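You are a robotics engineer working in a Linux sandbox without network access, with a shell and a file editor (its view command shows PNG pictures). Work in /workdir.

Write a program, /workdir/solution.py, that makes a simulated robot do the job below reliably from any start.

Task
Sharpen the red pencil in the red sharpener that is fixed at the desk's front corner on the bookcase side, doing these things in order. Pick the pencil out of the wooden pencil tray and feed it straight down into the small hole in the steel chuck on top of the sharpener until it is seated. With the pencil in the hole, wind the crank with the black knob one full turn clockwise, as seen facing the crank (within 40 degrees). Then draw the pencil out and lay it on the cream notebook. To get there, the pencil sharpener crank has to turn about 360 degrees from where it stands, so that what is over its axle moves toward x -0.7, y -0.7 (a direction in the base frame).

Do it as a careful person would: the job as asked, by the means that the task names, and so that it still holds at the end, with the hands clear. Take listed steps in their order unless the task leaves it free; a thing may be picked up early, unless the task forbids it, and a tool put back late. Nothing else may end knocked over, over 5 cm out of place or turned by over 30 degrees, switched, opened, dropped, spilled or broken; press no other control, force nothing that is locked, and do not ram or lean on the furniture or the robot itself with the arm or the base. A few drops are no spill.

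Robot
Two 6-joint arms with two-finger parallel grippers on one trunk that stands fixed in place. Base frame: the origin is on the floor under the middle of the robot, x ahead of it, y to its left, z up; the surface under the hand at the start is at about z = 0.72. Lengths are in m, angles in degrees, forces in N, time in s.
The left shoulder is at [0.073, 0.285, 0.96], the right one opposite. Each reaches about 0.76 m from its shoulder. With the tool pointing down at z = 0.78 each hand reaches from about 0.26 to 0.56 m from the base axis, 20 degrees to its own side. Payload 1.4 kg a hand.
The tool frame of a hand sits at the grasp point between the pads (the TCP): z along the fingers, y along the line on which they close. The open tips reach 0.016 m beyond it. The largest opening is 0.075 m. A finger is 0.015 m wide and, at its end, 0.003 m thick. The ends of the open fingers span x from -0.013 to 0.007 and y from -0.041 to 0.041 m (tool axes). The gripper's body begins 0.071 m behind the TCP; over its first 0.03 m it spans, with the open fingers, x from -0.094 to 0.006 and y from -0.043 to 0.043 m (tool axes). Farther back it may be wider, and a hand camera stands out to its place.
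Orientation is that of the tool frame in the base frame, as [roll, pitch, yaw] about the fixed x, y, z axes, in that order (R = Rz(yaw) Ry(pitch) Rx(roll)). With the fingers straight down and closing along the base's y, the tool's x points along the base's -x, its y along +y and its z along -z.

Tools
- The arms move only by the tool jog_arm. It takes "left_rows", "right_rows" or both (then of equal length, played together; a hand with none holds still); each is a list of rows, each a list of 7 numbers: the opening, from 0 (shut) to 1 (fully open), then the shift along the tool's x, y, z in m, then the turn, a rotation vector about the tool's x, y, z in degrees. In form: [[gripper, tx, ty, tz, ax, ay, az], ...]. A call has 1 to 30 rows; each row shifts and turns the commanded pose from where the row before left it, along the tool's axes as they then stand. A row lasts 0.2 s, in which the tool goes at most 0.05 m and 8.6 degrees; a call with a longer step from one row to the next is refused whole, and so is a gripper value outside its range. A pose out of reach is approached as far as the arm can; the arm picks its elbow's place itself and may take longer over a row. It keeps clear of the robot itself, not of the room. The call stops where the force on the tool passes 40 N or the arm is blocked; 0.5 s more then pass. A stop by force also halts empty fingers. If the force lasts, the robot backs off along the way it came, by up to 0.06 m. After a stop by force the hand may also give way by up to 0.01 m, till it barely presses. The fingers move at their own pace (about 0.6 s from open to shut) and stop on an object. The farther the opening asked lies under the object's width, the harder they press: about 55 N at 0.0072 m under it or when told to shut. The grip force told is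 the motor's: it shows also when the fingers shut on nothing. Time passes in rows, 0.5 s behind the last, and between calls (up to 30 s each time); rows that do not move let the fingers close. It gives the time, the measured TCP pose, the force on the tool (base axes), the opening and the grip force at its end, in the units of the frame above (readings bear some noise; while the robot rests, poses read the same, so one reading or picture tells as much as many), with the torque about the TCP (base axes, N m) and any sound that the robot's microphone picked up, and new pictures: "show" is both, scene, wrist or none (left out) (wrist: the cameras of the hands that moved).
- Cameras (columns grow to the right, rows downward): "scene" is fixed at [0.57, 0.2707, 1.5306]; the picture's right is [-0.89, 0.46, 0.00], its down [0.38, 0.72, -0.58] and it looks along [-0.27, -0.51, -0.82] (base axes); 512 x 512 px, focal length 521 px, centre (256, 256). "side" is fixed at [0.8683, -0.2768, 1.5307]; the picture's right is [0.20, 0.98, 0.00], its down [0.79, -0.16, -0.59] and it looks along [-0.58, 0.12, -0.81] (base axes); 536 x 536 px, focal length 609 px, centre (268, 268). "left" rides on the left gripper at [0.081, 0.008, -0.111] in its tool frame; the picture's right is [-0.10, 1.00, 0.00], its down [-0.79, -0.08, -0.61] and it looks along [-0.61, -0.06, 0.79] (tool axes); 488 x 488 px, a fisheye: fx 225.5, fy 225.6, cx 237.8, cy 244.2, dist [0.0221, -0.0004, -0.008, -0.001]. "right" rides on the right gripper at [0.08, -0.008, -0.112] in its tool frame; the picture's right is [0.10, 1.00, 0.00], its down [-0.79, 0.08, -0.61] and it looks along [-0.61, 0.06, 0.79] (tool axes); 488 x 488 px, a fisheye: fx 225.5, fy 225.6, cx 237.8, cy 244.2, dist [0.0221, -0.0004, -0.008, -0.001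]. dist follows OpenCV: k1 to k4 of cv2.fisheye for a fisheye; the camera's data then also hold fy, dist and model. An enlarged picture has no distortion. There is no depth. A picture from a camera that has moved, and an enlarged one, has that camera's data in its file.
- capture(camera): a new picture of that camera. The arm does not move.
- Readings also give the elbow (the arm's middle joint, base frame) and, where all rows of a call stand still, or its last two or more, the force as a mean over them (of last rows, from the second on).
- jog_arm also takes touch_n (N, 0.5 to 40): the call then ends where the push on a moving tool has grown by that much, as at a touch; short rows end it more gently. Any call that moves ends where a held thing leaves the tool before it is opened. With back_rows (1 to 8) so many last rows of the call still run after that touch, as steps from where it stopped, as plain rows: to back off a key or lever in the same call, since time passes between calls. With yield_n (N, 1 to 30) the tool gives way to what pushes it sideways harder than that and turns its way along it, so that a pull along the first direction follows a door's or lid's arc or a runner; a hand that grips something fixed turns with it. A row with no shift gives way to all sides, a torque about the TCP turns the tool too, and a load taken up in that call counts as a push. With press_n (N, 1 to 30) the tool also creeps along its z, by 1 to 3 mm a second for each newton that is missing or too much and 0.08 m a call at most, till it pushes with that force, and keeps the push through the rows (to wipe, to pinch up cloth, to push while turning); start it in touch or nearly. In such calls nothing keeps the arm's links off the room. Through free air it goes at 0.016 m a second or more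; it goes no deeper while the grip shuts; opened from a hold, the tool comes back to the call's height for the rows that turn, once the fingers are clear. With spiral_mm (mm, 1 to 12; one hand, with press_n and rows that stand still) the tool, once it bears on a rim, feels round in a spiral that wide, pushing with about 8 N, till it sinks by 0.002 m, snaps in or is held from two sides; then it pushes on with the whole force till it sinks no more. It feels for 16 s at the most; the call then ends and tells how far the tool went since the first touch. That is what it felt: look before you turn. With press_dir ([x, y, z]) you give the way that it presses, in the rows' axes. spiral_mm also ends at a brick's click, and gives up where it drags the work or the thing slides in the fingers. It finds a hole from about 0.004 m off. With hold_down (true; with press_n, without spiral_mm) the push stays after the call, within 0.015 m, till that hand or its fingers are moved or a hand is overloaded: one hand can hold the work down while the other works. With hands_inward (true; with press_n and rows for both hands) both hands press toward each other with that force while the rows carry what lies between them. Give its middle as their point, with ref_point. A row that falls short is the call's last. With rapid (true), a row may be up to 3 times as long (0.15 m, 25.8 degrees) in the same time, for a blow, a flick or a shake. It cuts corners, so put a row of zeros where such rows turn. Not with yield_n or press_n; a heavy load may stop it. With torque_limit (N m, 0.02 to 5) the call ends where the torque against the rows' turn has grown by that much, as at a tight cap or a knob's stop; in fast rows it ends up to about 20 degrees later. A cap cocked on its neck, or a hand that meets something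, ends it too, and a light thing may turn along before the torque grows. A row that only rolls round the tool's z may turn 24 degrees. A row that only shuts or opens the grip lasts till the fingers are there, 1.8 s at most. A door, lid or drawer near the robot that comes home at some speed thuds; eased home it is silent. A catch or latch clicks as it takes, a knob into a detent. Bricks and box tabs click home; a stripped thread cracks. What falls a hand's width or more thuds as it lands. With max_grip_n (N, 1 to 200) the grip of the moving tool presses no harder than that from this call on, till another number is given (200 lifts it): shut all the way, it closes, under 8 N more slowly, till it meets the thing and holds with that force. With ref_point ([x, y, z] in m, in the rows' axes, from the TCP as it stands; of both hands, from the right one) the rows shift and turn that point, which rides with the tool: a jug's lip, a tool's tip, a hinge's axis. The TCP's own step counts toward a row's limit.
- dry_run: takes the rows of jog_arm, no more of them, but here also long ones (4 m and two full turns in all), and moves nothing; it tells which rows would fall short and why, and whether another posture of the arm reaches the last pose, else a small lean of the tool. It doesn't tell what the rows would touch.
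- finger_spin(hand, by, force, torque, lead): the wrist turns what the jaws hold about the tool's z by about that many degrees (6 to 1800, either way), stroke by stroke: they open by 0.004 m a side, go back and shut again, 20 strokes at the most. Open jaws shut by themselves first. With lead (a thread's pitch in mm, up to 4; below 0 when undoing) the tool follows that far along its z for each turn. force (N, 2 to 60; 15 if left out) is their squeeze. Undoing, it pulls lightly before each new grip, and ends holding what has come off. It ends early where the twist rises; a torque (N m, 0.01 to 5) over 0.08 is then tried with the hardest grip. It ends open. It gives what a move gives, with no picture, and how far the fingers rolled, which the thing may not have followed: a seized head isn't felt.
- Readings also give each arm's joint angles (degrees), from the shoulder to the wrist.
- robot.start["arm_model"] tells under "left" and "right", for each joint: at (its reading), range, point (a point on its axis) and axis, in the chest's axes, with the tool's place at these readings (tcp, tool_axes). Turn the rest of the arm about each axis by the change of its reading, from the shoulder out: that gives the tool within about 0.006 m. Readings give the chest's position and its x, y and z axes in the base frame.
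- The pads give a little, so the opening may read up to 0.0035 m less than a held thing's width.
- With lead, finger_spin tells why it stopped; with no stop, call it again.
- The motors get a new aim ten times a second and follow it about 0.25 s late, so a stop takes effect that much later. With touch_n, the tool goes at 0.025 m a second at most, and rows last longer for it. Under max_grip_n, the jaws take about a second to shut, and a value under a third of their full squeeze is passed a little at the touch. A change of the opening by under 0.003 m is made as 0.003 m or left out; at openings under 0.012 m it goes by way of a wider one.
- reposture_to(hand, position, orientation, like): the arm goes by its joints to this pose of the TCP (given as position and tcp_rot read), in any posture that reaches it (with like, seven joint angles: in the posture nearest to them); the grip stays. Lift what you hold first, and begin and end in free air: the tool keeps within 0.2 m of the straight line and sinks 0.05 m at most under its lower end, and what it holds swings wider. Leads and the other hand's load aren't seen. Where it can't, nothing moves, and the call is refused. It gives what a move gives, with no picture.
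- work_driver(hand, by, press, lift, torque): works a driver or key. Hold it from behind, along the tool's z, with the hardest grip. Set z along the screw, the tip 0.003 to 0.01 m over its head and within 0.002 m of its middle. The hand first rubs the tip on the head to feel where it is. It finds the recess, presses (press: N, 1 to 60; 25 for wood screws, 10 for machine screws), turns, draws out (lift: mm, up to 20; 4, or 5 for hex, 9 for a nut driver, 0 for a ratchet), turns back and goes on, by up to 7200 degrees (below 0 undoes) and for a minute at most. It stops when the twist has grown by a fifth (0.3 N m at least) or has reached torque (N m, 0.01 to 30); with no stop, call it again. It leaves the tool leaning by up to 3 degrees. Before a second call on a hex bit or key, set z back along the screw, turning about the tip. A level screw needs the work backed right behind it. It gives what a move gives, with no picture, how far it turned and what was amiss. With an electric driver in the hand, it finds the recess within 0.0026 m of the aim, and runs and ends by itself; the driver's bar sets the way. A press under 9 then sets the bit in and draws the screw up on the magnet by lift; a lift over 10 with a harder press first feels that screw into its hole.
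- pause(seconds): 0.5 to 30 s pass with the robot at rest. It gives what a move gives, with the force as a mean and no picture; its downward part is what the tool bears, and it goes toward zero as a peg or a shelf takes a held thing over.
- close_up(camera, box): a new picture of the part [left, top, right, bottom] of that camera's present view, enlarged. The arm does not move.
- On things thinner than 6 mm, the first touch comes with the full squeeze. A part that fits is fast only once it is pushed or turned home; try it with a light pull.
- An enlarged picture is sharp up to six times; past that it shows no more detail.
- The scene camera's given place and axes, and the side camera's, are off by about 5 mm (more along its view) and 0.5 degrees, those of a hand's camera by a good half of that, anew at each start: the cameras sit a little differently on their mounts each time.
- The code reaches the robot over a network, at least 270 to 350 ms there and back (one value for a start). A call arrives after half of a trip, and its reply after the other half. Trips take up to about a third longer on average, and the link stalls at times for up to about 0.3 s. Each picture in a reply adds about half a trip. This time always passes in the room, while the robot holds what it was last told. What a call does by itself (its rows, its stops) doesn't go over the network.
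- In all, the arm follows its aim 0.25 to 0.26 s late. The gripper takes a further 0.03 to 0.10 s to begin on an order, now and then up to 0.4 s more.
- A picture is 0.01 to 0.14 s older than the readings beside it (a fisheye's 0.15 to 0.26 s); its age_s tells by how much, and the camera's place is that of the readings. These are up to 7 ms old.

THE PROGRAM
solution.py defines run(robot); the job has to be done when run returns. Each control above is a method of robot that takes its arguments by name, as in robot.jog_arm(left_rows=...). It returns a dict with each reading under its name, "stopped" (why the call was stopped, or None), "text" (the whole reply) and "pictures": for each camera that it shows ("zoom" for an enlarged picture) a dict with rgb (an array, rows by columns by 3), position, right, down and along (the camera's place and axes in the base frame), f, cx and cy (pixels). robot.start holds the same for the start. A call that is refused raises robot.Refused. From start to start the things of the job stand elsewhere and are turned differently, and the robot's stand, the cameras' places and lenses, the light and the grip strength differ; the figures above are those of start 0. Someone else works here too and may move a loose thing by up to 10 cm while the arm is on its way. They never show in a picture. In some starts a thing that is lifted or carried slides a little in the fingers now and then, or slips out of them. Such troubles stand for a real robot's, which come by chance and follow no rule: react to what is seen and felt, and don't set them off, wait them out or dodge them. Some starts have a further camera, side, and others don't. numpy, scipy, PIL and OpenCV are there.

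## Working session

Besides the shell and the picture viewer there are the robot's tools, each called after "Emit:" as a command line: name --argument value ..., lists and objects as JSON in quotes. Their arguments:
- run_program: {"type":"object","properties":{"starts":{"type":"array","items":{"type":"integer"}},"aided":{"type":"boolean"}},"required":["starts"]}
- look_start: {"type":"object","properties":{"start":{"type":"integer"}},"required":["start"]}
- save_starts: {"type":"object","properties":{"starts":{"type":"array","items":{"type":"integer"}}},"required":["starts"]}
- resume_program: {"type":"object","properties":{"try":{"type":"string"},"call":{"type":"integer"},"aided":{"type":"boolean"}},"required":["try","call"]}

Start 0 reads:
time: 0.0
left_position: [0.274, 0.013, 0.9939]
left_tcp_rot: [-179.6, 0.6, 179.8]
left_contact_force: [0.8, -0.4, 0.5]
left_torque: [-0.01, -0.03, -0.03]
left_gripper_width: 0.0749
left_finger_force: 0.1
left_joint angles: [48.1, 25.5, 0.0, 70.0, 83.8, 90.2, 47.9]
left_elbow: [0.1491, 0.2, 1.1979]
right_position: [0.1982, -0.5207, 0.9914]
right_tcp_rot: [-179.5, -0.2, 179.8]
right_contact_force: [-0.2, -0.6, 0.1]
right_torque: [-0.02, 0.03, 0.01]
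right_gripper_width: 0.0749
right_finger_force: 0.0
right_joint angles: [-50.1, 2.9, 0.0, 99.0, 77.8, 90.5, -49.9]
right_elbow: [0.0809, -0.3262, 1.2241]
chest position: [-0.0001, 0.0, 0.9602]
chest axes: [[1.0, -0.0002, 0.0], [0.0002, 1.0, 0.0], [0.0, 0.0, 1.0]]
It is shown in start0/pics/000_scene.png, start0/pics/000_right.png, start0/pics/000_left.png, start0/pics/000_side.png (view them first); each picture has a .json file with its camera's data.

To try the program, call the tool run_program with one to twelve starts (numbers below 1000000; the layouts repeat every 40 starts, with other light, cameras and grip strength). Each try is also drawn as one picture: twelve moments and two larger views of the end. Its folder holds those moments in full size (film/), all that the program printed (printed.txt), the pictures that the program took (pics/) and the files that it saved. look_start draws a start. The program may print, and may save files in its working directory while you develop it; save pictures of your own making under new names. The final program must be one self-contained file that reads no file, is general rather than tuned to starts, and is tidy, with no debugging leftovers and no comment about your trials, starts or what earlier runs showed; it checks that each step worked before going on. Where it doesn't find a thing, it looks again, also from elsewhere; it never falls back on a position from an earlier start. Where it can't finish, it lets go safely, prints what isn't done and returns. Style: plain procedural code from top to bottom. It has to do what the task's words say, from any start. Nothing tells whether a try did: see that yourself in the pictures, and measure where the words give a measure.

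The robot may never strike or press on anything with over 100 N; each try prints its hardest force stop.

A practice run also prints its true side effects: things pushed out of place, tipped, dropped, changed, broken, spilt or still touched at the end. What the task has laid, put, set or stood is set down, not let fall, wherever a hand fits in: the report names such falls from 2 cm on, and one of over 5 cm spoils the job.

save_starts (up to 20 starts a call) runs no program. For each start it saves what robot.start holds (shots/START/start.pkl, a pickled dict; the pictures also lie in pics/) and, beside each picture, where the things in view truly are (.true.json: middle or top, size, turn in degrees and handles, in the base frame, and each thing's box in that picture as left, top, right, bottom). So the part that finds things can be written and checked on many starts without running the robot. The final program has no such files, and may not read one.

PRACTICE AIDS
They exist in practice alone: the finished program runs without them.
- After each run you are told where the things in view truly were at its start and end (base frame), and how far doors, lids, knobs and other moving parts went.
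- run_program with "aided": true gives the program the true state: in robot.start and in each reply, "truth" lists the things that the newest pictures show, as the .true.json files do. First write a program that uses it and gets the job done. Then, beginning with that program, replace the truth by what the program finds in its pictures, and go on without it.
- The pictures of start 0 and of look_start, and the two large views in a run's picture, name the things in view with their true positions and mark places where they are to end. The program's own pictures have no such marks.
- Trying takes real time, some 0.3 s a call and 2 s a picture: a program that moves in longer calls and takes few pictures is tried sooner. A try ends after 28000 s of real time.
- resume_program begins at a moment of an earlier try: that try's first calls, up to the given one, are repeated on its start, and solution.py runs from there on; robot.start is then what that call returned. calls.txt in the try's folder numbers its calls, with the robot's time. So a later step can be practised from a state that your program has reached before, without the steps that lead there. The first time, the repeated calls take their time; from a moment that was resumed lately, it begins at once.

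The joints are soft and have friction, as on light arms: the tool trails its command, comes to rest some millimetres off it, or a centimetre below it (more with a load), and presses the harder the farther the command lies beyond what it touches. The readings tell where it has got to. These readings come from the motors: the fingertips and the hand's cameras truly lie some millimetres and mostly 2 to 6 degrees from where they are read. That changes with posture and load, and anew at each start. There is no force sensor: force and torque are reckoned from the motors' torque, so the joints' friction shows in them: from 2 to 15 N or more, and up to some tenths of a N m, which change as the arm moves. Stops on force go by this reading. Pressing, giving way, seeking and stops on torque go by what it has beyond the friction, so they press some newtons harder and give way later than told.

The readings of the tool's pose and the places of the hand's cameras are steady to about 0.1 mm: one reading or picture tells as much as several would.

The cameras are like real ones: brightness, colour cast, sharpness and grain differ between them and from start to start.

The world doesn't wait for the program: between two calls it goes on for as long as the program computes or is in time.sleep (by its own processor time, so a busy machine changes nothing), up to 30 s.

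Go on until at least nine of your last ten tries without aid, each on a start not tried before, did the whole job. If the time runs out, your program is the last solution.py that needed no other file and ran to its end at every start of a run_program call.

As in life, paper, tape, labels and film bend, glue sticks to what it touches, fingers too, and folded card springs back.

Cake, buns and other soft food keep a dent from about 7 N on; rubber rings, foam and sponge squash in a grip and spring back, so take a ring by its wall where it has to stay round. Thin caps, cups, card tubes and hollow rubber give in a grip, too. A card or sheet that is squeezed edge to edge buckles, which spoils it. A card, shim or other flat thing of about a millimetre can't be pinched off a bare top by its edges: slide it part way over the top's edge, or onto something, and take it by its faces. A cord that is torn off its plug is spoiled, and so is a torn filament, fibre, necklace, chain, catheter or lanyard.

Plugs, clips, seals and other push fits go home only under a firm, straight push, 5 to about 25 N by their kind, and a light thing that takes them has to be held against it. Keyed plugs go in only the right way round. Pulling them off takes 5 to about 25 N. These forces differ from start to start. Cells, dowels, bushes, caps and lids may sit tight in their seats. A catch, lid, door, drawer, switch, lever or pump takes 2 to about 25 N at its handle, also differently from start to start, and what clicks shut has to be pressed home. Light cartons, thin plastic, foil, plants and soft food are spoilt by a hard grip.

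```bash
cd /workdir; ls -laR . | head -50; cat start0/pics/*.json; nproc; free -g; python3 -c "import cv2, scipy, numpy; print(cv2.__version__, scipy.__version__, numpy.__version__)"
```

```text
.:
total 16
drwxr-xr-x  4 agent agent 4096 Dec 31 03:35 .
drwxr-xr-x 22 root  root  4096 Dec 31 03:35 ..
drwxr-xr-x  2 agent agent 4096 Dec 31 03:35 pics
drwxr-xr-x  3 agent agent 4096 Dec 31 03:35 start0

./pics:
total 8
drwxr-xr-x 2 agent agent 4096 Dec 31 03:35 .
drwxr-xr-x 4 agent agent 4096 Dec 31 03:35 ..

./start0:
total 12
drwxr-xr-x 3 agent agent 4096 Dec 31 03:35 .
drwxr-xr-x 4 agent agent 4096 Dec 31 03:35 ..
drwxr-xr-x 2 agent agent 4096 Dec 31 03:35 pics

./start0/pics:
total 1532
drwxr-xr-x 2 agent agent   4096 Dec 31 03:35 .
drwxr-xr-x 3 agent agent   4096 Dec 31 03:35 ..
-rw-r--r-- 1 agent agent    274 Jan  1  1970 000_left.json
-rw-r--r-- 1 agent agent 299233 Jan  1  1970 000_left.png
-rw-r--r-- 1 agent agent    275 Jan  1  1970 000_right.json
-rw-r--r-- 1 agent agent 352238 Jan  1  1970 000_right.png
-rw-r--r-- 1 agent agent    196 Jan  1  1970 000_scene.json
-rw-r--r-- 1 agent agent 436008 Jan  1  1970 000_scene.png
-rw-r--r-- 1 agent agent    197 Jan  1  1970 000_side.json
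-rw-r--r-- 1 agent agent 447096 Jan  1  1970 000_side.png
{"position": [0.1914, 0.0233, 1.1044], "right": [0.102, 0.9947, -0.0061], "down": [0.7815, -0.0764, 0.6192], "along": [0.6155, -0.068, -0.7852], "f": 225.5, "cx": 237.8, "cy": 244.2, "fy": 225.6, "dist": [0.0221, -0.0004, -0.008, -0.001], "model": "fisheye", "age_s": 0.185}{"position": [0.1187, -0.5274, 1.1042], "right": [-0.093, 0.9957, -0.0081], "down": [0.7905, 0.0787, 0.6074], "along": [0.6054, 0.0501, -0.7943], "f": 225.5, "cx": 237.8, "cy": 244.2, "fy": 225.6, "dist": [0.0221, -0.0004, -0.008, -0.001], "model": "fisheye", "age_s": 0.209}{"position": [0.57, 0.2707, 1.5306], "right": [-0.8872, 0.4614, 0.0], "down": [0.3766, 0.7241, -0.5777], "along": [-0.2666, -0.5126, -0.8162], "f": 521.2, "cx": 256.0, "cy": 256.0, "age_s": 0.044}{"position": [0.8683, -0.2768, 1.5307], "right": [0.2039, 0.979, 0.0], "down": [0.7905, -0.1646, -0.5899], "along": [-0.5775, 0.1202, -0.8075], "f": 609.3, "cx": 268.0, "cy": 268.0, "age_s": 0.048}2
               total        used        free      shared  buff/cache   available
Mem:               3           0           3           0           0           3
Swap:              0           0           0
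4.12.0 1.16.1 2.3.5
```

View /workdir/start0/pics/000_scene.png

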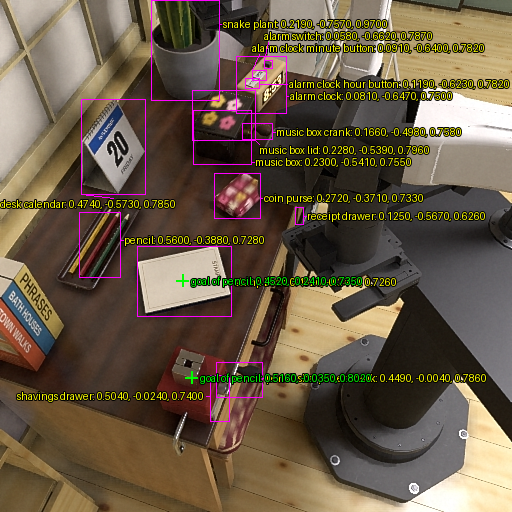

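View /workdir/start0/pics/000_side.png

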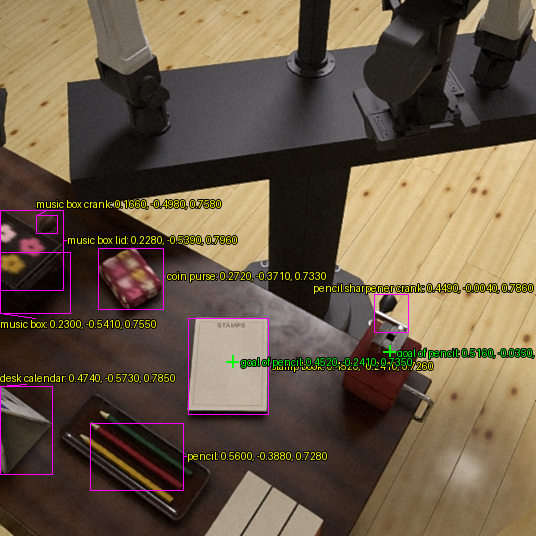

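View /workdir/start0/pics/000_left.png

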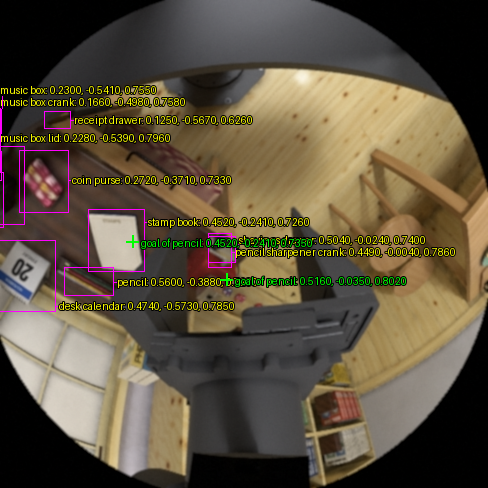

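View /workdir/start0/pics/000_right.png

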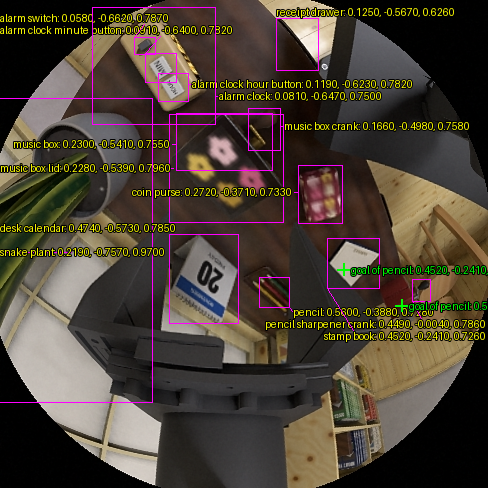

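Emit:
save_starts --starts '[0,1,2,3,4,5,6,7,8,9,10,11,12,13,14,15,16,17,18,19]'

```text
shots/0: start.pkl, pics/000_scene.true.json, pics/000_right.true.json, pics/000_left.true.json, pics/000_side.true.json
shots/1: start.pkl, pics/000_scene.true.json, pics/000_right.true.json, pics/000_left.true.json, pics/000_side.true.json
shots/2: start.pkl, pics/000_scene.true.json, pics/000_right.true.json, pics/000_left.true.json, pics/000_side.true.json
shots/3: start.pkl, pics/000_scene.true.json, pics/000_right.true.json, pics/000_left.true.json, pics/000_side.true.json
shots/4: start.pkl, pics/000_scene.true.json, pics/000_right.true.json, pics/000_left.true.json, pics/000_side.true.json
shots/5: start.pkl, pics/000_scene.true.json, pics/000_right.true.json, pics/000_left.true.json, pics/000_side.true.json
shots/6: start.pkl, pics/000_scene.true.json, pics/000_right.true.json, pics/000_left.true.json, pics/000_side.true.json
shots/7: start.pkl, pics/000_scene.true.json, pics/000_right.true.json, pics/000_left.true.json, pics/000_side.true.json
shots/8: start.pkl, pics/000_scene.true.json, pics/000_right.true.json, pics/000_left.true.json, pics/000_side.true.json
shots/9: start.pkl, pics/000_scene.true.json, pics/000_right.true.json, pics/000_left.true.json, pics/000_side.true.json
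shots/10: start.pkl, pics/000_scene.true.json, pics/000_right.true.json, pics/000_left.true.json, pics/000_side.true.json
shots/11: start.pkl, pics/000_scene.true.json, pics/000_right.true.json, pics/000_left.true.json, pics/000_side.true.json
shots/12: start.pkl, pics/000_scene.true.json, pics/000_right.true.json, pics/000_left.true.json, pics/000_side.true.json
shots/13: start.pkl, pics/000_scene.true.json, pics/000_right.true.json, pics/000_left.true.json, pics/000_side.true.json
shots/14: start.pkl, pics/000_scene.true.json, pics/000_right.true.json, pics/000_left.true.json, pics/000_side.true.json
shots/15: start.pkl, pics/000_scene.true.json, pics/000_right.true.json, pics/000_left.true.json, pics/000_side.true.json
shots/16: start.pkl, pics/000_scene.true.json, pics/000_right.true.json, pics/000_left.true.json, pics/000_side.true.json
shots/17: start.pkl, pics/000_scene.true.json, pics/000_right.true.json, pics/000_left.true.json, pics/000_side.true.json
shots/18: start.pkl, pics/000_scene.true.json, pics/000_right.true.json, pics/000_left.true.json, pics/000_side.true.json
shots/19: start.pkl, pics/000_scene.true.json, pics/000_right.true.json, pics/000_left.true.json, pics/000_side.true.json
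```

```bash
cd /workdir; ls shots shots/0 shots/0/pics; cat shots/0/pics/000_scene.true.json; echo; python3 -c "
import pickle
s=pickle.load(open('shots/0/start.pkl','rb'))
for k,v in s.items():
    if k=='pictures':
        for c,p in v.items(): print(c,{a:(b if a!='rgb' else b.shape) for a,b in p.items()})
    else: print(k,v)
"
```

```text
shots:
0
1
10
11
12
13
14
15
16
17
18
19
2
3
4
5
6
7
8
9

shots/0:
pics
start.pkl

shots/0/pics:
000_left.json
000_left.png
000_left.true.json
000_right.json
000_right.png
000_right.true.json
000_scene.json
000_scene.png
000_scene.true.json
000_side.json
000_side.png
000_side.true.json
{"time_s": 0.0, "things": [{"name": "pencil", "centre": [0.56, -0.388, 0.728], "size": [0.007, 0.008, 0.157], "yaw": -135.0, "tilt": 90, "foot_top_z": [0.724, 0.731], "box": [79, 212, 120, 277]}, {"name": "sharpener hole", "top": [0.516, -0.035, 0.802], "size": [0.024, 0.024], "yaw": -135.0}, {"name": "pencil sharpener crank", "centre": [0.449, -0.004, 0.786], "handles": [[0.433, -0.002, 0.786]], "moves": "turns", "axis": [0.71, -0.71, 0.0], "pivot": [0.488, -0.007, 0.786], "now": 0.0, "shut_open": [0.0, 360.0], "box": [216, 362, 262, 397]}, {"name": "stamp book", "centre": [0.452, -0.241, 0.726], "size": [0.11, 0.15, 0.012], "yaw": 78.0, "tilt": 0, "foot_top_z": [0.72, 0.732], "box": [137, 246, 231, 316]}, {"name": "music box lid", "centre": [0.228, -0.539, 0.796], "handles": [[0.195, -0.506, 0.796]], "moves": "turns", "axis": [0.71, 0.71, 0.0], "pivot": [0.262, -0.574, 0.801], "now": -0.0, "shut_open": [0.0, 100.0], "box": [192, 90, 255, 140]}, {"name": "music box crank", "centre": [0.166, -0.498, 0.758], "handles": [[0.154, -0.494, 0.758]], "moves": "turns", "axis": [0.71, -0.71, 0.0], "pivot": [0.198, -0.509, 0.758], "now": 0.1, "shut_open": [0.0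, 360.0], "box": [242, 123, 272, 139]}, {"name": "alarm clock hour button", "centre": [0.119, -0.623, 0.782], "handles": [[0.119, -0.623, 0.784]], "moves": "slides", "axis": [0.0, 0.0, -1.0], "now": -0.0, "shut_open": [0.0, 0.002], "box": [245, 78, 259, 88]}, {"name": "music box", "centre": [0.23, -0.541, 0.755], "size": [0.13, 0.09, 0.07], "yaw": -135.0, "tilt": 0, "foot_top_z": [0.72, 0.79], "box": [193, 110, 251, 164]}, {"name": "alarm clock minute button", "centre": [0.091, -0.64, 0.782], "handles": [[0.091, -0.64, 0.784]], "moves": "slides", "axis": [0.0, 0.0, -1.0], "now": -0.0, "shut_open": [0.0, 0.002], "box": [252, 70, 266, 80]}, {"name": "alarm switch", "centre": [0.058, -0.662, 0.787], "handles": [[0.058, -0.662, 0.787]], "moves": "slides", "axis": [-0.84, -0.54, 0.0], "now": 0.0, "shut_open": [0.0, 0.016], "box": [264, 60, 272, 68]}, {"name": "alarm clock", "centre": [0.081, -0.647, 0.75], "size": [0.14, 0.06, 0.06], "yaw": -147.0, "tilt": 0, "foot_top_z": [0.72, 0.78], "box": [236, 56, 286, 113]}, {"name": "snake plant", "centre": [0.219, -0.757, 0.97], "size": [0.168, 0.168, 0.5], "yaw": 45.0, "tilt": 0, "foot_top_z": [0.72, 1.22], "box": [151, 0, 219, 100]}, {"name": "coin purse", "centre": [0.272, -0.371, 0.733], "corners": [[0.217, -0.362, 0.733], [0.244, -0.419, 0.733], [0.327, -0.381, 0.733], [0.3, -0.323, 0.733]], "top_z": 0.746, "box": [214, 173, 260, 218]}, {"name": "shavings drawer", "centre": [0.504, -0.024, 0.74], "handles": [[0.485, -0.005, 0.757]], "moves": "slides", "axis": [-0.71, 0.71, 0.0], "now": 0.0, "shut_open": [0.0, 0.051], "box": [210, 375, 229, 421]}, {"name": "desk calendar", "centre": [0.474, -0.573, 0.785], "size": [0.13, 0.084, 0.13], "yaw": -135.0, "tilt": 0, "foot_top_z": [0.72, 0.85], "box": [81, 99, 145, 194]}, {"name": "receipt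 drawer", "centre": [0.125, -0.567, 0.626], "handles": [[0.005, -0.446, 0.642]], "moves": "slides", "axis": [-0.71, 0.71, 0.0], "now": 0.0, "shut_open": [0.0, 0.296], "box": [295, 207, 303, 224]}]}
stopped None
text time: 0.0
left_position: [0.274, 0.013, 0.9939]
left_tcp_rot: [-179.6, 0.6, 179.8]
left_contact_force: [0.8, -0.4, 0.5]
left_torque: [-0.01, -0.03, -0.03]
left_gripper_width: 0.0749
left_finger_force: 0.1
left_joint angles: [48.1, 25.5, 0.0, 70.0, 83.8, 90.2, 47.9]
left_elbow: [0.1491, 0.2, 1.1979]
right_position: [0.1982, -0.5207, 0.9914]
right_tcp_rot: [-179.5, -0.2, 179.8]
right_contact_force: [-0.2, -0.6, 0.1]
right_torque: [-0.02, 0.03, 0.01]
right_gripper_width: 0.0749
right_finger_force: 0.0
right_joint angles: [-50.1, 2.9, 0.0, 99.0, 77.8, 90.5, -49.9]
right_elbow: [0.0809, -0.3262, 1.2241]
chest position: [-0.0001, 0.0, 0.9602]
chest axes: [[1.0, -0.0002, 0.0], [0.0002, 1.0, 0.0], [0.0, 0.0, 1.0]]
time 0.0
left_position [0.274, 0.013, 0.9939]
left_tcp_rot [-179.6, 0.6, 179.8]
left_contact_force [0.8, -0.4, 0.5]
left_torque [-0.01, -0.03, -0.03]
left_gripper_width 0.0749
left_finger_force 0.1
left_joint angles [48.1, 25.5, 0.0, 70.0, 83.8, 90.2, 47.9]
left_elbow [0.1491, 0.2, 1.1979]
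right_position [0.1982, -0.5207, 0.9914]
right_tcp_rot [-179.5, -0.2, 179.8]
right_contact_force [-0.2, -0.6, 0.1]
right_torque [-0.02, 0.03, 0.01]
right_gripper_width 0.0749
right_finger_force 0.0
right_joint angles [-50.1, 2.9, 0.0, 99.0, 77.8, 90.5, -49.9]
right_elbow [0.0809, -0.3262, 1.2241]
chest position [-0.0001, 0.0, 0.9602]
chest axes [[1.0, -0.0002, 0.0], [0.0002, 1.0, 0.0], [0.0, 0.0, 1.0]]
scene {'position': array([0.57  , 0.2707, 1.5306]), 'right': array([-0.8872,  0.4614,  0.    ]), 'down': array([ 0.3766,  0.7241, -0.5777]), 'along': array([-0.2666, -0.5126, -0.8162]), 'f': 521.2, 'cx': 256.0, 'cy': 256.0, 'age_s': 0.044, 'rgb': (512, 512, 3)}
right {'position': array([ 0.1187, -0.5274,  1.1042]), 'right': array([-0.093 ,  0.9957, -0.0081]), 'down': array([0.7905, 0.0787, 0.6074]), 'along': array([ 0.6054,  0.0501, -0.7943]), 'f': 225.5, 'cx': 237.8, 'cy': 244.2, 'fy': 225.6, 'dist': array([ 0.0221, -0.0004, -0.008 , -0.001 ]), 'model': 'fisheye', 'age_s': 0.209, 'rgb': (488, 488, 3)}
left {'position': array([0.1914, 0.0233, 1.1044]), 'right': array([ 0.102 ,  0.9947, -0.0061]), 'down': array([ 0.7815, -0.0764,  0.6192]), 'along': array([ 0.6155, -0.068 , -0.7852]), 'f': 225.5, 'cx': 237.8, 'cy': 244.2, 'fy': 225.6, 'dist': array([ 0.0221, -0.0004, -0.008 , -0.001 ]), 'model': 'fisheye', 'age_s': 0.185, 'rgb': (488, 488, 3)}
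side {'position': array([ 0.8683, -0.2768,  1.5307]), 'right': array([0.2039, 0.979 , 0.    ]), 'down': array([ 0.7905, -0.1646, -0.5899]), 'along': array([-0.5775,  0.1202, -0.8075]), 'f': 609.3, 'cx': 268.0, 'cy': 268.0, 'age_s': 0.048, 'rgb': (536, 536, 3)}
arm_model {'left': {'at': [48.15, 25.47, 0.0, 70.04, 83.84, 90.18, 47.94], 'range': [[-148.0, 173.0], [-88.0, 118.0], [0.0, 0.0], [2.0, 175.0], [-88.0, 88.0], [2.0, 178.0], [-118.0, 118.0]], 'point': [[0.06, 0.3, -0.0409], [0.0733, 0.2851, 0.0], [0.0733, 0.2851, 0.0], [0.1491, 0.2005, 0.2383], [0.3156, 0.0146, 0.2746], [0.3425, -0.0154, 0.201], [0.3165, 0.0138, 0.1653]], 'axis': [[0.0, 0.0, -1.0], [0.7449, 0.6672, 0.0], [0.0, 0.0, 0.0], [0.7449, 0.6672, 0.0], [0.7449, 0.6672, 0.0], [0.6672, -0.7448, 0.0113], [-0.01, 0.0063, 0.9999]], 'slides': [False, False, False, False, False, False, False], 'tcp': [0.2739, 0.0131, 0.0338], 'tool_axes': [[-0.9999, 0.0036, -0.01], [0.0037, 1.0, -0.0063], [0.01, -0.0063, -0.9999]]}, 'right': {'at': [-50.14, 2.94, 0.0, 99.03, 77.82, 90.45, -49.95], 'range': [[-148.0, 173.0], [-88.0, 118.0], [0.0, 0.0], [2.0, 175.0], [-88.0, 88.0], [2.0, 178.0], [-118.0, 118.0]], 'point': [[0.06, -0.3, -0.0409], [0.0728, -0.3153, 0.0], [0.0728, -0.3153, 0.0], [0.0815, -0.3257, 0.2637], [0.2431, -0.5193, 0.2715], [0.2686, -0.5498, 0.1977], [0.2431, -0.5198, 0.1622]], 'axis': [[0.0, 0.0, 1.0], [0.7676, 0.6409, 0.0], [0.0, 0.0, 0.0], [0.7676, 0.6409, 0.0], [0.7676, 0.6409, 0.0], [-0.6409, 0.7676, -0.0037], [-0.0037, -0.0079, -1.0]], 'slides': [False, False, False, False, False, False, False], 'tcp': [0.1987, -0.5207, 0.0314], 'tool_axes': [[-1.0, 0.0034, 0.0037], [0.0033, 1.0, -0.008], [-0.0037, -0.0079, -1.0]]}}
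```

Emit:
save_starts --starts '[20,21,22,23,24,25,26,27,28,29]'

```text
shots/20: start.pkl, pics/000_scene.true.json, pics/000_right.true.json, pics/000_left.true.json, pics/000_side.true.json
shots/21: start.pkl, pics/000_scene.true.json, pics/000_right.true.json, pics/000_left.true.json, pics/000_side.true.json
shots/22: start.pkl, pics/000_scene.true.json, pics/000_right.true.json, pics/000_left.true.json, pics/000_side.true.json
shots/23: start.pkl, pics/000_scene.true.json, pics/000_right.true.json, pics/000_left.true.json, pics/000_side.true.json
shots/24: start.pkl, pics/000_scene.true.json, pics/000_right.true.json, pics/000_left.true.json, pics/000_side.true.json
shots/25: start.pkl, pics/000_scene.true.json, pics/000_right.true.json, pics/000_left.true.json, pics/000_side.true.json
shots/26: start.pkl, pics/000_scene.true.json, pics/000_right.true.json, pics/000_left.true.json, pics/000_side.true.json
shots/27: start.pkl, pics/000_scene.true.json, pics/000_right.true.json, pics/000_left.true.json, pics/000_side.true.json
shots/28: start.pkl, pics/000_scene.true.json, pics/000_right.true.json, pics/000_left.true.json, pics/000_side.true.json
shots/29: start.pkl, pics/000_scene.true.json, pics/000_right.true.json, pics/000_left.true.json, pics/000_side.true.json
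```

```bash
cd /workdir; cat > summ.py <<'E'
import json,pickle,glob,numpy as np,os
from PIL import Image
for s in sorted(int(x) for x in os.listdir('shots')):
    st=pickle.load(open(f'shots/{s}/start.pkl','rb'))
    T={}
    for f in glob.glob(f'shots/{s}/pics/*.true.json'):
        for t in json.load(open(f))['things']: T[t['name']]=t
    p=T.get('pencil');h=T.get('sharpener hole');c=T.get('pencil sharpener crank');b=T.get('stamp book')
    print(s,list(st['pictures']),'L',st['left_position'],'R',st['right_position'])
    print('   pen',p and (p['centre'],p['yaw'],p['size']),'hole',h and (h['top'],h['yaw']),'crank',c and (c['handles'],c['axis'],c['pivot'],c['now']),'book',b and (b['centre'],b['yaw'],b['size']))
    print('   scene',st['pictures']['scene']['position'],st['pictures']['scene']['f'],st['pictures']['scene']['rgb'].shape, st['pictures']['left']['rgb'].shape, st['pictures']['left']['f'],st['pictures']['left'].get('model'))
E
python3 summ.py
```

```text
0 ['scene', 'right', 'left', 'side'] L [0.274, 0.013, 0.9939] R [0.1982, -0.5207, 0.9914]
   pen ([0.56, -0.388, 0.728], -135.0, [0.007, 0.008, 0.157]) hole ([0.516, -0.035, 0.802], -135.0) crank ([[0.433, -0.002, 0.786]], [0.71, -0.71, 0.0], [0.488, -0.007, 0.786], 0.0) book ([0.452, -0.241, 0.726], 78.0, [0.11, 0.15, 0.012])
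   scene [0.57   0.2707 1.5306] 521.2 (512, 512, 3) (488, 488, 3) 225.5 fisheye
1 ['scene', 'right', 'left', 'side'] L [0.2712, 0.0285, 0.9924] R [0.2964, -0.2596, 0.9921]
   pen ([0.55, -0.319, 0.728], -135.0, [0.007, 0.008, 0.157]) hole ([0.481, 0.0, 0.802], -135.0) crank ([[0.398, 0.033, 0.786]], [0.71, -0.71, 0.0], [0.453, 0.028, 0.786], 0.0) book ([0.457, -0.192, 0.726], 143.0, [0.11, 0.15, 0.012])
   scene [1.1971 0.3747 1.5689] 703.4 (512, 512, 3) (488, 488, 3) 225.5 fisheye
2 ['scene', 'right', 'left', 'side'] L [0.2623, 0.072, 1.0182] R [0.2304, -0.4956, 1.032]
   pen ([0.584, -0.258, 0.728], -135.0, [0.007, 0.008, 0.157]) hole ([0.516, 0.035, 0.802], -135.0) crank ([[0.433, 0.068, 0.786]], [0.71, -0.71, 0.0], [0.488, 0.064, 0.786], 0.0) book ([0.433, -0.206, 0.726], 166.0, [0.11, 0.15, 0.012])
   scene [0.72   0.3939 1.4034] 532.0 (512, 512, 3) (488, 488, 3) 225.5 fisheye
3 ['scene', 'right', 'left', 'side'] L [0.2644, 0.0728, 0.9929] R [0.2379, -0.4892, 0.9912]
   pen ([0.647, -0.266, 0.728], -135.0, [0.007, 0.008, 0.157]) hole ([0.587, 0.035, 0.802], -135.0) crank ([[0.504, 0.068, 0.786]], [0.71, -0.71, 0.0], [0.559, 0.064, 0.786], 0.0) book ([0.537, -0.159, 0.726], -102.0, [0.11, 0.15, 0.012])
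   scene [ 0.4106 -0.6597  1.6081] 661.6 (512, 512, 3) (488, 488, 3) 225.5 fisheye
4 ['scene', 'right', 'left', 'side'] L [0.2665, 0.0621, 0.993] R [0.2305, -0.4953, 0.9916]
   pen ([0.579, -0.262, 0.728], -135.0, [0.007, 0.008, 0.157]) hole ([0.516, 0.035, 0.802], -135.0) crank ([[0.433, 0.068, 0.786]], [0.71, -0.71, 0.0], [0.488, 0.064, 0.786], 0.0) book ([0.417, -0.198, 0.726], 53.0, [0.11, 0.15, 0.012])
   scene [0.6906 0.4026 1.4111] 533.6 (512, 512, 3) (488, 488, 3) 225.5 fisheye
5 ['scene', 'right', 'left', 'side'] L [0.27, 0.025, 0.9944] R [0.3137, -0.3204, 1.0327]
   pen ([0.588, -0.352, 0.728], -135.0, [0.007, 0.008, 0.157]) hole ([0.516, -0.035, 0.802], -135.0) crank ([[0.433, -0.002, 0.786]], [0.71, -0.71, 0.0], [0.488, -0.007, 0.786], 0.0) book ([0.435, -0.267, 0.726], -23.0, [0.11, 0.15, 0.012])
   scene [0.4558 0.4027 1.5177] 601.3 (512, 512, 3) (488, 488, 3) 225.5 fisheye
6 ['scene', 'right', 'left', 'side'] L [0.2701, 0.0449, 0.993] R [0.2276, -0.4881, 1.0333]
   pen ([0.573, -0.268, 0.728], -135.0, [0.007, 0.008, 0.157]) hole ([0.516, 0.035, 0.802], -135.0) crank ([[0.433, 0.068, 0.786]], [0.71, -0.71, 0.0], [0.488, 0.064, 0.786], 0.0) book ([0.482, -0.178, 0.726], 124.0, [0.11, 0.15, 0.012])
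   scene [0.2793 0.5488 1.3603] 595.4 (512, 512, 3) (488, 488, 3) 225.5 fisheye
7 ['scene', 'right', 'left', 'side'] L [0.2604, 0.086, 0.9924] R [0.3359, -0.2504, 0.9924]
   pen ([0.579, -0.29, 0.728], -135.0, [0.007, 0.008, 0.157]) hole ([0.516, 0.035, 0.802], -135.0) crank ([[0.433, 0.068, 0.786]], [0.71, -0.71, 0.0], [0.488, 0.064, 0.786], 0.0) book ([0.469, -0.158, 0.726], 59.0, [0.11, 0.15, 0.012])
   scene [0.4784 0.5823 1.3864] 634.8 (512, 512, 3) (488, 488, 3) 225.5 fisheye
8 ['scene', 'right', 'left', 'side'] L [0.2717, -0.0067, 0.994] R [0.1938, -0.5217, 0.99]
   pen ([0.524, -0.388, 0.728], -135.0, [0.007, 0.008, 0.157]) hole ([0.516, -0.035, 0.802], -135.0) crank ([[0.433, -0.002, 0.786]], [0.71, -0.71, 0.0], [0.488, -0.007, 0.786], 0.0) book ([0.449, -0.255, 0.726], -16.0, [0.11, 0.15, 0.012])
   scene [0.6318 0.3382 1.4035] 533.0 (512, 512, 3) (488, 488, 3) 225.5 fisheye
9 ['scene', 'right', 'left', 'side'] L [0.2685, 0.0517, 0.9929] R [0.3203, -0.2807, 1.024]
   pen ([0.611, -0.33, 0.728], -135.0, [0.007, 0.008, 0.157]) hole ([0.552, 0.0, 0.802], -135.0) crank ([[0.469, 0.033, 0.786]], [0.71, -0.71, 0.0], [0.523, 0.028, 0.786], 0.0) book ([0.509, -0.177, 0.726], -97.0, [0.11, 0.15, 0.012])
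   scene [0.1803 0.5441 1.3187] 703.4 (512, 512, 3) (488, 488, 3) 225.5 fisheye
10 ['scene', 'right', 'left', 'side'] L [0.2665, 0.053, 0.9932] R [0.2332, -0.4877, 1.0297]
   pen ([0.631, -0.281, 0.728], -135.0, [0.007, 0.008, 0.157]) hole ([0.587, 0.035, 0.802], -135.0) crank ([[0.504, 0.068, 0.786]], [0.71, -0.71, 0.0], [0.559, 0.064, 0.786], 0.0) book ([0.516, -0.173, 0.726], 112.0, [0.11, 0.15, 0.012])
   scene [0.9458 0.0419 1.4745] 594.1 (512, 512, 3) (488, 488, 3) 225.5 fisheye
11 ['scene', 'right', 'left', 'side'] L [0.2713, -0.0016, 0.9937] R [0.3097, -0.3232, 0.9921]
   pen ([0.597, -0.343, 0.728], -135.0, [0.007, 0.008, 0.157]) hole ([0.516, -0.035, 0.802], -135.0) crank ([[0.433, -0.002, 0.786]], [0.71, -0.71, 0.0], [0.488, -0.007, 0.786], 0.0) book ([0.434, -0.273, 0.726], -147.0, [0.11, 0.15, 0.012])
   scene [0.9946 0.1643 1.3386] 590.7 (512, 512, 3) (488, 488, 3) 225.5 fisheye
12 ['scene', 'right', 'left', 'side'] L [0.2685, 0.0439, 1.0143] R [0.3151, -0.2375, 1.0262]
   pen ([0.578, -0.292, 0.728], -135.0, [0.007, 0.008, 0.157]) hole ([0.516, 0.035, 0.802], -135.0) crank ([[0.433, 0.068, 0.786]], [0.71, -0.71, 0.0], [0.488, 0.064, 0.786], 0.0) book ([0.465, -0.185, 0.726], 135.0, [0.11, 0.15, 0.012])
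   scene [0.7363 0.5142 1.3515] 601.1 (512, 512, 3) (488, 488, 3) 225.5 fisheye
13 ['scene', 'right', 'left', 'side'] L [0.3131, 0.1145, 0.9921] R [0.2365, -0.4904, 1.0235]
   pen ([0.583, -0.259, 0.728], -135.0, [0.007, 0.008, 0.157]) hole ([0.516, 0.035, 0.802], -135.0) crank ([[0.433, 0.068, 0.786]], [0.71, -0.71, 0.0], [0.488, 0.064, 0.786], 0.0) book ([0.493, -0.145, 0.726], 165.0, [0.11, 0.15, 0.012])
   scene [0.5138 0.5265 1.3609] 564.6 (512, 512, 3) (488, 488, 3) 225.5 fisheye
14 ['scene', 'right', 'left', 'side'] L [0.2671, 0.0591, 0.993] R [0.3442, -0.2728, 0.9924]
   pen ([0.613, -0.328, 0.728], -135.0, [0.007, 0.008, 0.157]) hole ([0.552, 0.0, 0.802], -135.0) crank ([[0.469, 0.033, 0.786]], [0.71, -0.71, 0.0], [0.523, 0.028, 0.786], 0.0) book ([0.499, -0.2, 0.726], -5.0, [0.11, 0.15, 0.012])
   scene [0.8454 0.7899 1.52  ] 703.4 (512, 512, 3) (488, 488, 3) 225.5 fisheye
15 ['scene', 'right', 'left', 'side'] L [0.2664, 0.0636, 0.9927] R [0.2218, -0.5019, 0.9916]
   pen ([0.611, -0.301, 0.728], -135.0, [0.007, 0.008, 0.157]) hole ([0.552, 0.0, 0.802], -135.0) crank ([[0.469, 0.033, 0.786]], [0.71, -0.71, 0.0], [0.523, 0.028, 0.786], 0.0) book ([0.51, -0.204, 0.726], -42.0, [0.11, 0.15, 0.012])
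   scene [0.7688 0.5295 1.7619] 703.4 (512, 512, 3) (488, 488, 3) 225.5 fisheye
16 ['scene', 'right', 'left', 'side'] L [0.2699, 0.0338, 0.9925] R [0.2698, -0.2866, 0.9919]
   pen ([0.58, -0.36, 0.728], -135.0, [0.007, 0.008, 0.157]) hole ([0.516, -0.035, 0.802], -135.0) crank ([[0.433, -0.002, 0.786]], [0.71, -0.71, 0.0], [0.488, -0.007, 0.786], 0.0) book ([0.48, -0.255, 0.726], 128.0, [0.11, 0.15, 0.012])
   scene [0.663  0.4598 1.3823] 583.2 (512, 512, 3) (488, 488, 3) 225.5 fisheye
17 ['scene', 'right', 'left', 'side'] L [0.2605, 0.0782, 1.0151] R [0.2375, -0.4887, 0.9902]
   pen ([0.642, -0.271, 0.728], -135.0, [0.007, 0.008, 0.157]) hole ([0.587, 0.035, 0.802], -135.0) crank ([[0.504, 0.068, 0.786]], [0.71, -0.71, 0.0], [0.559, 0.064, 0.786], 0.0) book ([0.54, -0.157, 0.726], 129.0, [0.11, 0.15, 0.012])
   scene [0.4057 0.5421 1.358 ] 588.4 (512, 512, 3) (488, 488, 3) 225.5 fisheye
18 ['scene', 'right', 'left', 'side'] L [0.2574, 0.0866, 1.0249] R [0.2302, -0.4943, 0.9909]
   pen ([0.536, -0.294, 0.728], -135.0, [0.007, 0.008, 0.157]) hole ([0.516, 0.035, 0.802], -135.0) crank ([[0.433, 0.068, 0.786]], [0.71, -0.71, 0.0], [0.488, 0.064, 0.786], 0.0) book ([0.461, -0.16, 0.726], 139.0, [0.11, 0.15, 0.012])
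   scene [ 0.3978 -0.6184  1.5744] 588.4 (512, 512, 3) (488, 488, 3) 225.5 fisheye
19 ['scene', 'right', 'left', 'side'] L [0.2652, 0.0615, 0.9918] R [0.2276, -0.4975, 1.0204]
   pen ([0.632, -0.319, 0.728], -135.0, [0.007, 0.008, 0.157]) hole ([0.587, 0.035, 0.802], -135.0) crank ([[0.504, 0.068, 0.786]], [0.71, -0.71, 0.0], [0.559, 0.064, 0.786], 0.0) book ([0.481, -0.231, 0.726], 86.0, [0.11, 0.15, 0.012])
   scene [1.0191 0.0469 1.389 ] 558.6 (512, 512, 3) (488, 488, 3) 225.5 fisheye
20 ['scene', 'right', 'left', 'side'] L [0.2656, 0.0666, 0.9928] R [0.2268, -0.4982, 1.0167]
   pen ([0.552, -0.309, 0.728], -135.0, [0.007, 0.008, 0.157]) hole ([0.516, 0.035, 0.802], -135.0) crank ([[0.433, 0.068, 0.786]], [0.71, -0.71, 0.0], [0.488, 0.064, 0.786], 0.0) book ([0.439, -0.196, 0.726], -43.0, [0.11, 0.15, 0.012])
   scene [0.7527 0.3583 1.3713] 518.3 (512, 512, 3) (488, 488, 3) 225.5 fisheye
21 ['scene', 'right', 'left', 'side'] L [0.2696, 0.0501, 1.0176] R [0.2221, -0.5076, 0.9916]
   pen ([0.607, -0.305, 0.728], -135.0, [0.007, 0.008, 0.157]) hole ([0.552, 0.0, 0.802], -135.0) crank ([[0.469, 0.033, 0.786]], [0.71, -0.71, 0.0], [0.523, 0.028, 0.786], 0.0) book ([0.484, -0.221, 0.726], 6.0, [0.11, 0.15, 0.012])
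   scene [0.3471 0.5047 1.3825] 597.1 (512, 512, 3) (488, 488, 3) 225.5 fisheye
22 ['scene', 'right', 'left', 'side'] L [0.2718, -0.0125, 0.9942] R [0.1913, -0.5219, 0.9913]
   pen ([0.557, -0.385, 0.728], -135.0, [0.007, 0.008, 0.157]) hole ([0.516, -0.035, 0.802], -135.0) crank ([[0.433, -0.002, 0.786]], [0.71, -0.71, 0.0], [0.488, -0.007, 0.786], 0.0) book ([0.428, -0.301, 0.726], -38.0, [0.11, 0.15, 0.012])
   scene [ 0.8377 -0.1628  1.5524] 593.1 (512, 512, 3) (488, 488, 3) 225.5 fisheye
23 ['scene', 'right', 'left', 'side'] L [0.2703, 0.0427, 0.9931] R [0.3096, -0.2426, 1.0325]
   pen ([0.591, -0.278, 0.728], -135.0, [0.007, 0.008, 0.157]) hole ([0.516, 0.035, 0.802], -135.0) crank ([[0.433, 0.068, 0.786]], [0.71, -0.71, 0.0], [0.488, 0.064, 0.786], 0.0) book ([0.436, -0.204, 0.726], -87.0, [0.11, 0.15, 0.012])
   scene [1.2034 0.3946 1.5599] 703.4 (512, 512, 3) (488, 488, 3) 225.5 fisheye
24 ['scene', 'right', 'left', 'side'] L [0.2678, 0.0559, 0.9929] R [0.3171, -0.2342, 1.0309]
   pen ([0.577, -0.293, 0.728], -135.0, [0.007, 0.008, 0.157]) hole ([0.516, 0.035, 0.802], -135.0) crank ([[0.433, 0.068, 0.786]], [0.71, -0.71, 0.0], [0.488, 0.064, 0.786], 0.0) book ([0.46, -0.192, 0.726], -137.0, [0.11, 0.15, 0.012])
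   scene [1.0704 0.4445 1.6971] 703.4 (512, 512, 3) (488, 488, 3) 225.5 fisheye
25 ['scene', 'right', 'left', 'side'] L [0.2666, 0.0618, 0.9929] R [0.2271, -0.4985, 0.9914]
   pen ([0.555, -0.287, 0.728], -135.0, [0.007, 0.008, 0.157]) hole ([0.516, 0.035, 0.802], -135.0) crank ([[0.433, 0.068, 0.786]], [0.71, -0.71, 0.0], [0.488, 0.064, 0.786], 0.0) book ([0.414, -0.205, 0.726], -125.0, [0.11, 0.15, 0.012])
   scene [0.6413 0.2772 1.5339] 531.2 (512, 512, 3) (488, 488, 3) 225.5 fisheye
26 ['scene', 'right', 'left', 'side'] L [0.2659, 0.0596, 0.9925] R [0.2272, -0.5046, 0.9914]
   pen ([0.618, -0.295, 0.728], -135.0, [0.007, 0.008, 0.157]) hole ([0.552, 0.0, 0.802], -135.0) crank ([[0.469, 0.033, 0.786]], [0.71, -0.71, 0.0], [0.523, 0.028, 0.786], 0.0) book ([0.525, -0.168, 0.726], -167.0, [0.11, 0.15, 0.012])
   scene [ 0.9239 -0.0265  1.4996] 675.1 (512, 512, 3) (488, 488, 3) 225.5 fisheye
27 ['scene', 'right', 'left', 'side'] L [0.2674, 0.0591, 0.9931] R [0.2143, -0.4977, 1.0336]
   pen ([0.603, -0.36, 0.728], -135.0, [0.007, 0.008, 0.157]) hole ([0.552, 0.0, 0.802], -135.0) crank ([[0.469, 0.033, 0.786]], [0.71, -0.71, 0.0], [0.523, 0.028, 0.786], 0.0) book ([0.51, -0.183, 0.726], -132.0, [0.11, 0.15, 0.012])
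   scene [0.3885 0.3357 1.5517] 658.8 (512, 512, 3) (488, 488, 3) 225.5 fisheye
28 ['scene', 'right', 'left', 'side'] L [0.2693, 0.0503, 0.9932] R [0.2272, -0.4978, 0.9909]
   pen ([0.566, -0.276, 0.728], -135.0, [0.007, 0.008, 0.157]) hole ([0.516, 0.035, 0.802], -135.0) crank ([[0.433, 0.068, 0.786]], [0.71, -0.71, 0.0], [0.488, 0.064, 0.786], 0.0) book ([0.412, -0.216, 0.726], -64.0, [0.11, 0.15, 0.012])
   scene [ 0.8431 -0.2378  1.5465] 572.0 (512, 512, 3) (488, 488, 3) 225.5 fisheye
29 ['scene', 'right', 'left', 'side'] L [0.2691, 0.0494, 0.9922] R [0.2324, -0.4907, 1.0267]
   pen ([0.57, -0.272, 0.728], -135.0, [0.007, 0.008, 0.157]) hole ([0.516, 0.035, 0.802], -135.0) crank ([[0.433, 0.068, 0.786]], [0.71, -0.71, 0.0], [0.488, 0.064, 0.786], 0.0) book ([0.482, -0.147, 0.726], -115.0, [0.11, 0.15, 0.012])
   scene [0.5353 0.4743 1.408 ] 559.4 (512, 512, 3) (488, 488, 3) 225.5 fisheye
```

```bash
cd /workdir; cat > mont.py <<'E'
import pickle,sys,numpy as np
from PIL import Image,ImageDraw
def mont(ims,cols,fn,labels=None):
    w=max(i.shape[1] for i in ims);h=max(i.shape[0] for i in ims)
    rows=(len(ims)+cols-1)//cols
    M=Image.new('RGB',(w*cols,h*rows))
    d=ImageDraw.Draw(M)
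    for k,i in enumerate(ims):
        M.paste(Image.fromarray(i),((k%cols)*w,(k//cols)*h))
        if labels: d.text(((k%cols)*w+4,(k//cols)*h+4),str(labels[k]),fill=(255,255,0))
    M.save(fn)
if __name__=='__main__':
    cam=sys.argv[1]; ss=[int(x) for x in sys.argv[3:]]
    mont([pickle.load(open(f'shots/{s}/start.pkl','rb'))['pictures'][cam]['rgb'] for s in ss],4,sys.argv[2],ss)
E
mkdir -p v; python3 mont.py scene v/a.png 0 1 2 3 5 6 7 9 10 11 14 15;  python3 mont.py side v/b.png 0 1 2 3 5 6 7 9 10 11 14 15
```

```text
(no output)
```

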